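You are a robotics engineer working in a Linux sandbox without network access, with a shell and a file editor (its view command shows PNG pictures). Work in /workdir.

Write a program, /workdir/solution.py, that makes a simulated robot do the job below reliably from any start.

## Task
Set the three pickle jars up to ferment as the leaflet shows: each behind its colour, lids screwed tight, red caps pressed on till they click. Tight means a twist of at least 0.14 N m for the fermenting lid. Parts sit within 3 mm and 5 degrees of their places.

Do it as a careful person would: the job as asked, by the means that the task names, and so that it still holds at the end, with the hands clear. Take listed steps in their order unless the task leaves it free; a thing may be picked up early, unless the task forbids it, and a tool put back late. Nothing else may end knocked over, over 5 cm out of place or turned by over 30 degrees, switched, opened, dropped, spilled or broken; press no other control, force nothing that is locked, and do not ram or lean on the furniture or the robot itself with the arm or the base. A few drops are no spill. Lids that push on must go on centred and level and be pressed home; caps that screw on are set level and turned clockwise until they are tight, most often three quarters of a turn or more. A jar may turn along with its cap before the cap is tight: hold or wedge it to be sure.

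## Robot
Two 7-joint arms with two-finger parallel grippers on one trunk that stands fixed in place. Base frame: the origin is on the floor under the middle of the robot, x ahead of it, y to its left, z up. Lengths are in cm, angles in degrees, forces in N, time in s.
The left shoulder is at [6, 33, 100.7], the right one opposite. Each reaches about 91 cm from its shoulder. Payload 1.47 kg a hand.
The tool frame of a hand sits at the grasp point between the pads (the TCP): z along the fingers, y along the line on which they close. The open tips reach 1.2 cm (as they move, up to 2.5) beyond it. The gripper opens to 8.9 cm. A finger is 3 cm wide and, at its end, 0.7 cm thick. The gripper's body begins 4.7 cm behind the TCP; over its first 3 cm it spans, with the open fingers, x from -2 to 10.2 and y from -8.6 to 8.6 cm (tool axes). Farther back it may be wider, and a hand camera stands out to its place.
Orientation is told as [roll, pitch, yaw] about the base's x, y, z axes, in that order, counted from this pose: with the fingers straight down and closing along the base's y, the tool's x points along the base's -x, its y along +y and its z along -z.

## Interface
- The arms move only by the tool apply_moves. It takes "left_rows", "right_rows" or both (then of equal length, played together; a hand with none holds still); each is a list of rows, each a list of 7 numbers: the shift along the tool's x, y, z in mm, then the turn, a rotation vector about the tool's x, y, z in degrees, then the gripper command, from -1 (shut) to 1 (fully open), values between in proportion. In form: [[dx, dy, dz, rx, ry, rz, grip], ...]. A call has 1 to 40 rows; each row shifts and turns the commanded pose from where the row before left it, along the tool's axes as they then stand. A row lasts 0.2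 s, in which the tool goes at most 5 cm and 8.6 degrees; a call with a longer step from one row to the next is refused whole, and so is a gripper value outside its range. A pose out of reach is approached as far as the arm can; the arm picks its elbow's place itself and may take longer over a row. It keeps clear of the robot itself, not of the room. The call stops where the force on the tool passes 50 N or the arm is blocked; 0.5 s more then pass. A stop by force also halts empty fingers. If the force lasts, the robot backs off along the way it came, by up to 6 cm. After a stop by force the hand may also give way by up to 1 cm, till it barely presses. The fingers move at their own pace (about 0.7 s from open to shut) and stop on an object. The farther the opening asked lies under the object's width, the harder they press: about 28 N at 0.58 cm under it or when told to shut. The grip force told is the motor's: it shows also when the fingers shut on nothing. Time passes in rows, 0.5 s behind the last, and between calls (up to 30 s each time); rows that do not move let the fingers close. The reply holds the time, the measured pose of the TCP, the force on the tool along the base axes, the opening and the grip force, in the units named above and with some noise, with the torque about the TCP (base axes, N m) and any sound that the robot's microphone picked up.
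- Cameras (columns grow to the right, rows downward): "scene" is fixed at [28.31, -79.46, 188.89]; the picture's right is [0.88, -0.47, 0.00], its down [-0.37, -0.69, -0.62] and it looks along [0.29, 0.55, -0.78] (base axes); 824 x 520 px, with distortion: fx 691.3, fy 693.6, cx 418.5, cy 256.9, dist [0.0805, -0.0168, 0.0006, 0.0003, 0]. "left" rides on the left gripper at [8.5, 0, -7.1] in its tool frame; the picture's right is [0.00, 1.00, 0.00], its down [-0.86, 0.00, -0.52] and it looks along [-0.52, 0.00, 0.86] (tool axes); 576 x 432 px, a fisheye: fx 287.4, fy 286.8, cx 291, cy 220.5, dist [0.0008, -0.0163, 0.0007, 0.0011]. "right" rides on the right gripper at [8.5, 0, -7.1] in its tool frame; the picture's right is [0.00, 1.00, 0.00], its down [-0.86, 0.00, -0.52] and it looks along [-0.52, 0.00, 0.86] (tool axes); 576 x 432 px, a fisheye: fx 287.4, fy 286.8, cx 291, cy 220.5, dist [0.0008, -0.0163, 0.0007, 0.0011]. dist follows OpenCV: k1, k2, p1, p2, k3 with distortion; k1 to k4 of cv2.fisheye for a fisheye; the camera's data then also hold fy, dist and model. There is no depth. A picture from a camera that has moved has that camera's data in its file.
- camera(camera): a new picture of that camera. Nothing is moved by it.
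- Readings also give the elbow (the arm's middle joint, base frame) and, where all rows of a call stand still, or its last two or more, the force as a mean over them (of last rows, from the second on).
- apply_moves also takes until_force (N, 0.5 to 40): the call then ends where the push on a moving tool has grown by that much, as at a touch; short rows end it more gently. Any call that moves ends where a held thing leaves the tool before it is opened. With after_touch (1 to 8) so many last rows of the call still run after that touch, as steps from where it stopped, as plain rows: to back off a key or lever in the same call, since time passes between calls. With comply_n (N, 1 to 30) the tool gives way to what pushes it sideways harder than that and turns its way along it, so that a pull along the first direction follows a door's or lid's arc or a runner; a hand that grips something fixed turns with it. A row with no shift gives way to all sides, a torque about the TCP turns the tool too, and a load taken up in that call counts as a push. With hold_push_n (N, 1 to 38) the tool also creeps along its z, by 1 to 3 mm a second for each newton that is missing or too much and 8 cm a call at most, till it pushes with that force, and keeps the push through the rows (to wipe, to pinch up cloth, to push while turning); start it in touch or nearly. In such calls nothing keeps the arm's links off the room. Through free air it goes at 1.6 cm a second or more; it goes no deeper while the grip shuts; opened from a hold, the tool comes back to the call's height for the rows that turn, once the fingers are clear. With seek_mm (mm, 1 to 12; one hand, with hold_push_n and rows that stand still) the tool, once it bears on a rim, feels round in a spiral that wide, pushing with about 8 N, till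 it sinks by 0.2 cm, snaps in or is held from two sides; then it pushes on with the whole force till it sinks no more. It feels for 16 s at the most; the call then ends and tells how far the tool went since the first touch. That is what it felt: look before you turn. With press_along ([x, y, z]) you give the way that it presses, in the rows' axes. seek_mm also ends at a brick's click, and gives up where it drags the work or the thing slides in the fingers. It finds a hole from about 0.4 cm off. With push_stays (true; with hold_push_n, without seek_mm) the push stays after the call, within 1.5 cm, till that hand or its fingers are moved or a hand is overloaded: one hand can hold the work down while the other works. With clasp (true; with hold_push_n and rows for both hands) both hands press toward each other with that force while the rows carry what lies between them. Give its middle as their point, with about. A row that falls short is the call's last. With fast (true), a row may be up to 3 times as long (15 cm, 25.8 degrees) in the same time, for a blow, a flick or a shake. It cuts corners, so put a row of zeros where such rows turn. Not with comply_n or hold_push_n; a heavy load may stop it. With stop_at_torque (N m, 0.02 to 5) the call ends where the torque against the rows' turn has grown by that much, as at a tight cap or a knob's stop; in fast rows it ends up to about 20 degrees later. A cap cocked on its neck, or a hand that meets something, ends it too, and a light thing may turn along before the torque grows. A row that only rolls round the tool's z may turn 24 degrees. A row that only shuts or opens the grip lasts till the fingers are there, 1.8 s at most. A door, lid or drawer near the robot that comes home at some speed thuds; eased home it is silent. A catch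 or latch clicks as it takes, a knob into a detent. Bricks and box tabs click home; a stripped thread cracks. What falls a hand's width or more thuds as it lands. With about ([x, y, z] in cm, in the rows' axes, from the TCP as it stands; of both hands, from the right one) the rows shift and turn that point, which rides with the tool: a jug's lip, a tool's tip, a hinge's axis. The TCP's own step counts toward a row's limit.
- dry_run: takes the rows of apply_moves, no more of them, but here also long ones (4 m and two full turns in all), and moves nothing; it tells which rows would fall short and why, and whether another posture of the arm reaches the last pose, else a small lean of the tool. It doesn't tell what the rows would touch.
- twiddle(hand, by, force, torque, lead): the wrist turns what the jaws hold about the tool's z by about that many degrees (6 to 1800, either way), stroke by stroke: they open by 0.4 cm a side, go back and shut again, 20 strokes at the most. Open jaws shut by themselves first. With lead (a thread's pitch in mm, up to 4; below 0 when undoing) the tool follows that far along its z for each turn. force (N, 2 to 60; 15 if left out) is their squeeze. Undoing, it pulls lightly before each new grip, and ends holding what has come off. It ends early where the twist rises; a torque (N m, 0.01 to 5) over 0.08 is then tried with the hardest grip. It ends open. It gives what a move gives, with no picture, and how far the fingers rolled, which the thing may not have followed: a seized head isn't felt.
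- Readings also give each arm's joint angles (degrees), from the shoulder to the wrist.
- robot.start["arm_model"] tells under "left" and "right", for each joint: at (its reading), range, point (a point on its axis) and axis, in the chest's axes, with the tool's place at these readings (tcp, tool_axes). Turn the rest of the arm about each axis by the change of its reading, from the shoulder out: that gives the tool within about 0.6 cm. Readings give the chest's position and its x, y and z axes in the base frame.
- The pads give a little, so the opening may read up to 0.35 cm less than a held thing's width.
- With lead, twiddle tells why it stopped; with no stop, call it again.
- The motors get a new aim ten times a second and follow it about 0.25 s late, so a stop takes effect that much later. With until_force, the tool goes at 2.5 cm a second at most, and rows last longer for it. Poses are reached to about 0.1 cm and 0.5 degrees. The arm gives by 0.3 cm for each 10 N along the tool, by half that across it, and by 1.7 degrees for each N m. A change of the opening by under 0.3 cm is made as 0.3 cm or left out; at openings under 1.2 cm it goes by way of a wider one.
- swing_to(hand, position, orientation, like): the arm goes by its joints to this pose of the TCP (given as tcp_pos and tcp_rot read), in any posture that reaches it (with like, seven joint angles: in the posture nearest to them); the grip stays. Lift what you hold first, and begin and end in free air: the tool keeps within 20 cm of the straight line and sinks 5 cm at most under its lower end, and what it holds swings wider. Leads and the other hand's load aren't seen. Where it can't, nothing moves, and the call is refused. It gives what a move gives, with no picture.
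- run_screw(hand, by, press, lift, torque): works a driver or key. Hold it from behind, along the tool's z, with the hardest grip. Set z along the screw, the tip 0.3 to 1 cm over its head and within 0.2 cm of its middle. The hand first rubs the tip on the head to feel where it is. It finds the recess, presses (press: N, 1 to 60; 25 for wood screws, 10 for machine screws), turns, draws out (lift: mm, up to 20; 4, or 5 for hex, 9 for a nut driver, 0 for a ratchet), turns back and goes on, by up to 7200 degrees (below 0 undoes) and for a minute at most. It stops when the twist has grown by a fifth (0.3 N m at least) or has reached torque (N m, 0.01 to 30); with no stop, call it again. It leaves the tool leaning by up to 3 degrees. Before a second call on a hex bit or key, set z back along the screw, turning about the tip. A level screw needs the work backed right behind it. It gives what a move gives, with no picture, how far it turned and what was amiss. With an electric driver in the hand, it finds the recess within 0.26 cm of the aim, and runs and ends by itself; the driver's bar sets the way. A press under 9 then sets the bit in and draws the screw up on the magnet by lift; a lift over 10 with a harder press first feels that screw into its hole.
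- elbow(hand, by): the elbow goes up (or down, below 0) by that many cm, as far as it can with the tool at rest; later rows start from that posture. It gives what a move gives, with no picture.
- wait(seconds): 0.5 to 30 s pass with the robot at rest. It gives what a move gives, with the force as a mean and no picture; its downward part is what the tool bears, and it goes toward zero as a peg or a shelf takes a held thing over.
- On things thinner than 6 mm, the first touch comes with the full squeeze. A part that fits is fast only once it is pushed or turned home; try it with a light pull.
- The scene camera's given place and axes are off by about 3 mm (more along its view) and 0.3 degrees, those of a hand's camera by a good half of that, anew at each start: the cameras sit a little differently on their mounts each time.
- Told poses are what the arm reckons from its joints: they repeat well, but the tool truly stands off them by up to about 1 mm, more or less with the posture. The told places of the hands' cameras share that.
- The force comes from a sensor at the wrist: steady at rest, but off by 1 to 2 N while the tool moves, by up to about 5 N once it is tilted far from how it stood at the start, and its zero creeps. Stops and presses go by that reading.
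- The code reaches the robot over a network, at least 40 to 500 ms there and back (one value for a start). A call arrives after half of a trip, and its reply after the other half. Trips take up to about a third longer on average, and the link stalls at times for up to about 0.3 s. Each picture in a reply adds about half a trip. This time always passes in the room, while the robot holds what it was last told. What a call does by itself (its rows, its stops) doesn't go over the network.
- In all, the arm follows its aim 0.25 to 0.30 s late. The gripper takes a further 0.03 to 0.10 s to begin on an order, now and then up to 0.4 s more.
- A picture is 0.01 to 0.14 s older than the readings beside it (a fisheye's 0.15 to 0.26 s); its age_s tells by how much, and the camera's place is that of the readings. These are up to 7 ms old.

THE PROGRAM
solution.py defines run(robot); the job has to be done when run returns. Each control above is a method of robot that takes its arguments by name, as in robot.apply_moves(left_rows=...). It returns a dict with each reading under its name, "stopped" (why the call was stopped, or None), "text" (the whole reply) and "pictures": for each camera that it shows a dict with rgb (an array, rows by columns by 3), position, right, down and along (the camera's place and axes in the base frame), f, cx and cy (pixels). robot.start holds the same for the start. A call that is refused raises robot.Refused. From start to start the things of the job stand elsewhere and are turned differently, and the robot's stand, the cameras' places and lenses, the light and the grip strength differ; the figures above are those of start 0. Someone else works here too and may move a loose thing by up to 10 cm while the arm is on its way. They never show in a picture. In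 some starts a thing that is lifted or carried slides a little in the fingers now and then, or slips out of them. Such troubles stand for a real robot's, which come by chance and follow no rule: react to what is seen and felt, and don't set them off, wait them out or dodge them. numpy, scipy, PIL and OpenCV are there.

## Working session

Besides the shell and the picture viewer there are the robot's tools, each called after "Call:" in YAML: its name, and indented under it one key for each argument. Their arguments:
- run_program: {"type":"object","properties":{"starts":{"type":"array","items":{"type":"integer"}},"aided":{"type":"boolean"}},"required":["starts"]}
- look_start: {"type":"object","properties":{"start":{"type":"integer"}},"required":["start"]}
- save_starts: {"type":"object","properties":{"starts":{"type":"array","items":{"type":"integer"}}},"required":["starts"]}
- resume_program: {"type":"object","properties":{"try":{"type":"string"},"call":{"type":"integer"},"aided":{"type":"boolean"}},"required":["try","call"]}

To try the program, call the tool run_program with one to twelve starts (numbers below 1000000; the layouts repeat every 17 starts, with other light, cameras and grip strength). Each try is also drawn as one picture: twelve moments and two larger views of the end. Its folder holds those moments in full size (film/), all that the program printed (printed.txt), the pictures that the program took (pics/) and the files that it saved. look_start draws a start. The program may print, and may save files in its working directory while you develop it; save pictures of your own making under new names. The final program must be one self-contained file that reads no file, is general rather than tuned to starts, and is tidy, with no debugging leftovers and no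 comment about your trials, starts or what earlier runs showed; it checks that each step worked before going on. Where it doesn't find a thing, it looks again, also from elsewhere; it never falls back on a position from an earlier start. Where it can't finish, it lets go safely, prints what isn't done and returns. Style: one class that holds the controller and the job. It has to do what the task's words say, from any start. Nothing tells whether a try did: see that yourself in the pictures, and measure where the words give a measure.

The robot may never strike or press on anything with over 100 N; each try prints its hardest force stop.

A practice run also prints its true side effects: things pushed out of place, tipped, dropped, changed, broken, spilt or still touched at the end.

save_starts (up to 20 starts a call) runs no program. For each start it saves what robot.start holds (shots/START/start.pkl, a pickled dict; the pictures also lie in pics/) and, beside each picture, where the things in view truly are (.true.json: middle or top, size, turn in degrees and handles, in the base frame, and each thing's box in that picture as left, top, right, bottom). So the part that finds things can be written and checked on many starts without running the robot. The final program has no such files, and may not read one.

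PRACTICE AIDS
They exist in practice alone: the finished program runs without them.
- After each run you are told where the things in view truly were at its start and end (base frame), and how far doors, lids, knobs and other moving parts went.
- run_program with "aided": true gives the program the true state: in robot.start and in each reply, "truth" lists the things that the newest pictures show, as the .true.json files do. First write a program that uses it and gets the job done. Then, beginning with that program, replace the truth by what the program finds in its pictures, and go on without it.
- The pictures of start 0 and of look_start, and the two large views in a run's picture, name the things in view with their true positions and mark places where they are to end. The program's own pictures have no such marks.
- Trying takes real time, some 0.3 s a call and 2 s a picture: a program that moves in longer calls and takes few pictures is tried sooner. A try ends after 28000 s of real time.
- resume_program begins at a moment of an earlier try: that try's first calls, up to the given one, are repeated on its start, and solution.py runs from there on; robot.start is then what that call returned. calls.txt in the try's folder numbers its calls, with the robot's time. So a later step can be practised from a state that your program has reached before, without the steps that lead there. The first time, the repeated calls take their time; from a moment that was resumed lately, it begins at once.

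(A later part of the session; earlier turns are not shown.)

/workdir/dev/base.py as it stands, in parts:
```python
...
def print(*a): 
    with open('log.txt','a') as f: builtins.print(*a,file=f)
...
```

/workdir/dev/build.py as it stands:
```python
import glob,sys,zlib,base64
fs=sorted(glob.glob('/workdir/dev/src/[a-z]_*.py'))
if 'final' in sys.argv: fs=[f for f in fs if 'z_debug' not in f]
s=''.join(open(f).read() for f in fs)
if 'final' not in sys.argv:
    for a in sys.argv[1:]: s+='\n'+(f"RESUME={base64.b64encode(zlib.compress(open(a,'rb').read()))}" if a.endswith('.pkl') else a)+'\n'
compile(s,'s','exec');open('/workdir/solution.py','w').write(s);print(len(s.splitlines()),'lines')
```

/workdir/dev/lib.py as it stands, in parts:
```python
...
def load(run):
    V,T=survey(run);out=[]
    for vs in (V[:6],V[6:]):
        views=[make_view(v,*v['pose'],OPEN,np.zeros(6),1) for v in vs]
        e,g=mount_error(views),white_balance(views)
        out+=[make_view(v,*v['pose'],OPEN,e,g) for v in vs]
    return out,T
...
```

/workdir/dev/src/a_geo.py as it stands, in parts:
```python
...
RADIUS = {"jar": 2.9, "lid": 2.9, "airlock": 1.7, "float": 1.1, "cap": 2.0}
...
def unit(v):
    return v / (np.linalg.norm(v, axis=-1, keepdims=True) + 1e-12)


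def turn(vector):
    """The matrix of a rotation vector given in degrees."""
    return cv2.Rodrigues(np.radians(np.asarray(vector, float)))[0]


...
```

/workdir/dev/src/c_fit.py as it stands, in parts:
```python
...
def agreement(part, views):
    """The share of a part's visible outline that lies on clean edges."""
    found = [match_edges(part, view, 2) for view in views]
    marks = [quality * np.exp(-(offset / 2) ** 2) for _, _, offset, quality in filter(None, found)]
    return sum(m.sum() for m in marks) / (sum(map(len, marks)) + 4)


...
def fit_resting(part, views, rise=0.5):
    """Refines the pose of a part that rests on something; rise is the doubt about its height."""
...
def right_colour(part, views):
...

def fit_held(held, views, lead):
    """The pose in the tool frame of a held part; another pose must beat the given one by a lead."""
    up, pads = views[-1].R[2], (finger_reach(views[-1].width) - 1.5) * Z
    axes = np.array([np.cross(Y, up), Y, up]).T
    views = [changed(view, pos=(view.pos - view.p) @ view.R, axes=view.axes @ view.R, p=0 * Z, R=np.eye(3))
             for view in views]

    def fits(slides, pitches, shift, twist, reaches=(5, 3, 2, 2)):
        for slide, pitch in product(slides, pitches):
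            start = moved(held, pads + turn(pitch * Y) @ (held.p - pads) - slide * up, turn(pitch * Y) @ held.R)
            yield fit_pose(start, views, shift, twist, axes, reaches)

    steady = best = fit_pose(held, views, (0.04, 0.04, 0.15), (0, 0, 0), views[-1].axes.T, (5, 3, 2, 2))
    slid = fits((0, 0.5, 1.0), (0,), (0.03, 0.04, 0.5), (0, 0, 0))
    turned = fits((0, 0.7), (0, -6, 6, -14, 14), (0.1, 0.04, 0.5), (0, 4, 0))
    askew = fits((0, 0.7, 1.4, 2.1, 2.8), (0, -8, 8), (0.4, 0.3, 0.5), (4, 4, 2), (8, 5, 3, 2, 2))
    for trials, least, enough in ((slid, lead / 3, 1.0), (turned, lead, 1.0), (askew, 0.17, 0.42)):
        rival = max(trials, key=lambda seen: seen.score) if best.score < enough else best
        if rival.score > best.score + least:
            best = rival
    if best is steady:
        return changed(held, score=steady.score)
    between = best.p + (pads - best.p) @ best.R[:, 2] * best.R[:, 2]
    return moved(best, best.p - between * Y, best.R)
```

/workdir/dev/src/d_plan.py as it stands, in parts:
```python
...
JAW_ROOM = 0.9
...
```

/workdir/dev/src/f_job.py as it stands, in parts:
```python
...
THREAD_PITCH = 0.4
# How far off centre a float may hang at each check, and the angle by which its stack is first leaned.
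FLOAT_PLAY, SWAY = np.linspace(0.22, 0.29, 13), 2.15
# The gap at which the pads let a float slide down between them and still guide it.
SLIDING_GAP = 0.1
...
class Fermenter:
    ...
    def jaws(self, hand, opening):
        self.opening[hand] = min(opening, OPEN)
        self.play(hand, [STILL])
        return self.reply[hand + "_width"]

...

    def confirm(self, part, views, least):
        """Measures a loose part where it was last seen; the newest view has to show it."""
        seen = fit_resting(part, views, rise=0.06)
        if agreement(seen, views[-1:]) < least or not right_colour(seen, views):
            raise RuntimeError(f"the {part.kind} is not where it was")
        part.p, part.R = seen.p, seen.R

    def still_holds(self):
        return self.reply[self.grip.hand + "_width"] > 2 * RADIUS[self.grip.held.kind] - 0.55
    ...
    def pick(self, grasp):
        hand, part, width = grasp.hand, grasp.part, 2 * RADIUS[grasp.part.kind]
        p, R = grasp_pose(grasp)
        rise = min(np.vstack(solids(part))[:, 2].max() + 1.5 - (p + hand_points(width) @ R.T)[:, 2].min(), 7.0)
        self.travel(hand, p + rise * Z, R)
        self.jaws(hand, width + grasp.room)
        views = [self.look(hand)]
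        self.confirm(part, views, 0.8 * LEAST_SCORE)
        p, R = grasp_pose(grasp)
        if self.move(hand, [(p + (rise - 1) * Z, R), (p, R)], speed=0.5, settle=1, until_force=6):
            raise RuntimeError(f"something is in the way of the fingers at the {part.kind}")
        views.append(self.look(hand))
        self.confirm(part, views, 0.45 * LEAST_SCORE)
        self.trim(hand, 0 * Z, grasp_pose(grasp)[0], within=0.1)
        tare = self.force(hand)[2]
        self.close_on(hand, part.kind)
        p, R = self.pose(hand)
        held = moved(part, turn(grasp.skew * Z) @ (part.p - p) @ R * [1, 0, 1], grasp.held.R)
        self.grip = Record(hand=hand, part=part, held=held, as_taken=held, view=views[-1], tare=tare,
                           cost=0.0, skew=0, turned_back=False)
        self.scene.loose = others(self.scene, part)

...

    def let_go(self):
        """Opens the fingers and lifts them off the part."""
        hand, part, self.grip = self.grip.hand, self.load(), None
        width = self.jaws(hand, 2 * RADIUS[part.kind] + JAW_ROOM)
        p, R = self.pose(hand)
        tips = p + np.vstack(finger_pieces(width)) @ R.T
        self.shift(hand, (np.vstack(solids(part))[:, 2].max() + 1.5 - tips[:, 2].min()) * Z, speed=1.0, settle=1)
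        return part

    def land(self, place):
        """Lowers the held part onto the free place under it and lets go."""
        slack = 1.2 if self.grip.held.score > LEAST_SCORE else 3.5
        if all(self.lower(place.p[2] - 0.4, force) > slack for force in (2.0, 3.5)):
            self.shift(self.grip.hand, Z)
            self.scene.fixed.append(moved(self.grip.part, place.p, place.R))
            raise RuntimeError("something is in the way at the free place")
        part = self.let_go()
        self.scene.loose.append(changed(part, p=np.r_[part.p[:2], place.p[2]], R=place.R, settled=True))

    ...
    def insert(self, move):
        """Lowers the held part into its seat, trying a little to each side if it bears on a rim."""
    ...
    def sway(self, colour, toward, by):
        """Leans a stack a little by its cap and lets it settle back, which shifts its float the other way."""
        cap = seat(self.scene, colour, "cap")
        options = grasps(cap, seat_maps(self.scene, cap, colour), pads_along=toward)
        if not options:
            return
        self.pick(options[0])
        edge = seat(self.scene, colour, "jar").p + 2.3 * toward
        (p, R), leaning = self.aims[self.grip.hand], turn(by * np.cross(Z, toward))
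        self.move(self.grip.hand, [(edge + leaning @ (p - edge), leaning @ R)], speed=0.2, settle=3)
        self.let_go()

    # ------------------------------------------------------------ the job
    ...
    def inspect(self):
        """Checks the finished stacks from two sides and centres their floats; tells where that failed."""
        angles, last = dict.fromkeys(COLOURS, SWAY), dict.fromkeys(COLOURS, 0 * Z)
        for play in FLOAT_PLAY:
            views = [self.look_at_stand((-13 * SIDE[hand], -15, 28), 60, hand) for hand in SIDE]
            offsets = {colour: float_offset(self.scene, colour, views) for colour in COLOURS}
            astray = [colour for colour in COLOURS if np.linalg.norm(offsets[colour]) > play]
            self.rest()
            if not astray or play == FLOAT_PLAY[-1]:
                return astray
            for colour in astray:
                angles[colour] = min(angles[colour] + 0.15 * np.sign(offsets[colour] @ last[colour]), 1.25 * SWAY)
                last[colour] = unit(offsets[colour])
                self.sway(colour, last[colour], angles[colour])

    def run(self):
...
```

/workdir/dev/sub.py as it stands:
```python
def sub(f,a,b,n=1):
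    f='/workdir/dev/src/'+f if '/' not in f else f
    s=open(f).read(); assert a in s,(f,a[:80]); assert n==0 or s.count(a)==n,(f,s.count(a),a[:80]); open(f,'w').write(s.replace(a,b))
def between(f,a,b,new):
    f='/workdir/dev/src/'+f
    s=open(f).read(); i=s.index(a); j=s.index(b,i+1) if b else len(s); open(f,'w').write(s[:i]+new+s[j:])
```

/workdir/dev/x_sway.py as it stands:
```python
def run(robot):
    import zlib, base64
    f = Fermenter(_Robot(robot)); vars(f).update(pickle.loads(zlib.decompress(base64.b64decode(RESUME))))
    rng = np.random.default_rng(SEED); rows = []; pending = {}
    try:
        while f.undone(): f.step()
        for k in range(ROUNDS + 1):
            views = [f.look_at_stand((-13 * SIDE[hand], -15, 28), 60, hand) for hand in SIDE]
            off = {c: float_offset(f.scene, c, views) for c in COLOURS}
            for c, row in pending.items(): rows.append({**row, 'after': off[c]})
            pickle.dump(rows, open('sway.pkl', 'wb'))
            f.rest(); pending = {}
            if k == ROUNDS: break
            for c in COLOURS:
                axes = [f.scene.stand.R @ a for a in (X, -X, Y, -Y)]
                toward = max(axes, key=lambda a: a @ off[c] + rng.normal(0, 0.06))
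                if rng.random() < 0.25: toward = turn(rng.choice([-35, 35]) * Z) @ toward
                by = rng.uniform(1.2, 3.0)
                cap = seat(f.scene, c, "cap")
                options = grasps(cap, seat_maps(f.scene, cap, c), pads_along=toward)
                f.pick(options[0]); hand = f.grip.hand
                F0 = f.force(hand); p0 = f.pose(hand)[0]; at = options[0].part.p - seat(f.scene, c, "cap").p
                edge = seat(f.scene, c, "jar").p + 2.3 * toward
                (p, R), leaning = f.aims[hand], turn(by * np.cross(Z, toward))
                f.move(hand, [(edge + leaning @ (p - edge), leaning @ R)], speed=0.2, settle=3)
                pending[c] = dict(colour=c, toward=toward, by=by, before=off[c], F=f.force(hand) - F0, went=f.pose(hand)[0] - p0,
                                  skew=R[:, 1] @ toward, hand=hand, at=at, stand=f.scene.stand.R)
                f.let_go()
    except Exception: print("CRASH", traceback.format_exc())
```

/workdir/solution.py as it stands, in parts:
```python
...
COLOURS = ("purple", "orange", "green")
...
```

Call:
resume_program:
  try: "034_start270"
  call: 537

```text
start 270: the program ran to its end; ended at 5152 s after 1731 calls; force stops 0; side effects: none; picture: runs/035_start270/film.png
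truly, at the start (base frame, cm): jar stand middle [67.8, 6.2, 75.7], turned -90.0 degrees; red cabbage jar middle [71.9, 26.5, 80.0], turned 108.0 degrees; airlock middle [79.6, -9.0, 78.7], turned 177.0 degrees; airlock float middle [54.0, -31.2, 75.8], turned 43.0 degrees; carrot jar middle [78.9, 43.7, 80.0], turned -69.0 degrees; airlock middle [57.1, -7.9, 78.7], turned -115.0 degrees; airlock float middle [69.3, -22.9, 76.8], turned -90.0 degrees; gherkin jar middle [75.5, 35.4, 80.0], turned -102.0 degrees; airlock middle [72.1, -14.4, 76.7], turned -162.0 degrees; airlock float middle [84.7, -6.3, 75.8], turned 25.0 degrees; fermenting lid middle [65.6, 46.9, 76.3], turned -102.0 degrees; dust cap middle [63.4, -13.9, 75.7], turned -85.0 degrees; fermenting lid middle [63.8, 37.8, 76.3], turned -102.0 degrees; dust cap middle [63.4, -23.1, 75.7], turned -97.0 degrees; fermenting lid middle [61.9, 28.8, 76.3], turned -102.0 degrees; dust cap middle [64.2, -36.7, 75.5], turned -40.0 degrees
truly, at the end (base frame, cm): jar stand middle [67.8, 6.2, 75.7], turned -90.0 degrees; red cabbage jar middle [69.1, 14.4, 80.0], turned -90.0 degrees; airlock middle [69.0, 6.2, 89.2], turned 168.0 degrees; airlock float middle [69.1, 14.7, 90.8], turned 71.0 degrees; carrot jar middle [69.0, 6.2, 80.0], turned -90.0 degrees; airlock middle [69.1, 14.4, 89.2], turned -103.0 degrees; airlock float middle [69.1, -2.0, 90.8], turned -83.0 degrees; gherkin jar middle [69.0, -2.0, 80.0], turned -90.0 degrees; airlock middle [69.0, -2.0, 89.2], turned 121.0 degrees; airlock float middle [69.0, 5.9, 90.8], turned 26.0 degrees; fermenting lid middle [69.0, -2.0, 85.0], turned -161.0 degrees; dust cap middle [69.1, 14.4, 93.5], turned -73.0 degrees; fermenting lid middle [69.0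, 6.2, 85.0], turned 169.0 degrees; dust cap middle [69.0, 6.2, 93.5], turned -76.0 degrees; fermenting lid middle [69.1, 14.4, 85.0], turned 169.0 degrees; dust cap middle [69.0, -2.0, 93.5], turned 74.0 degrees
```

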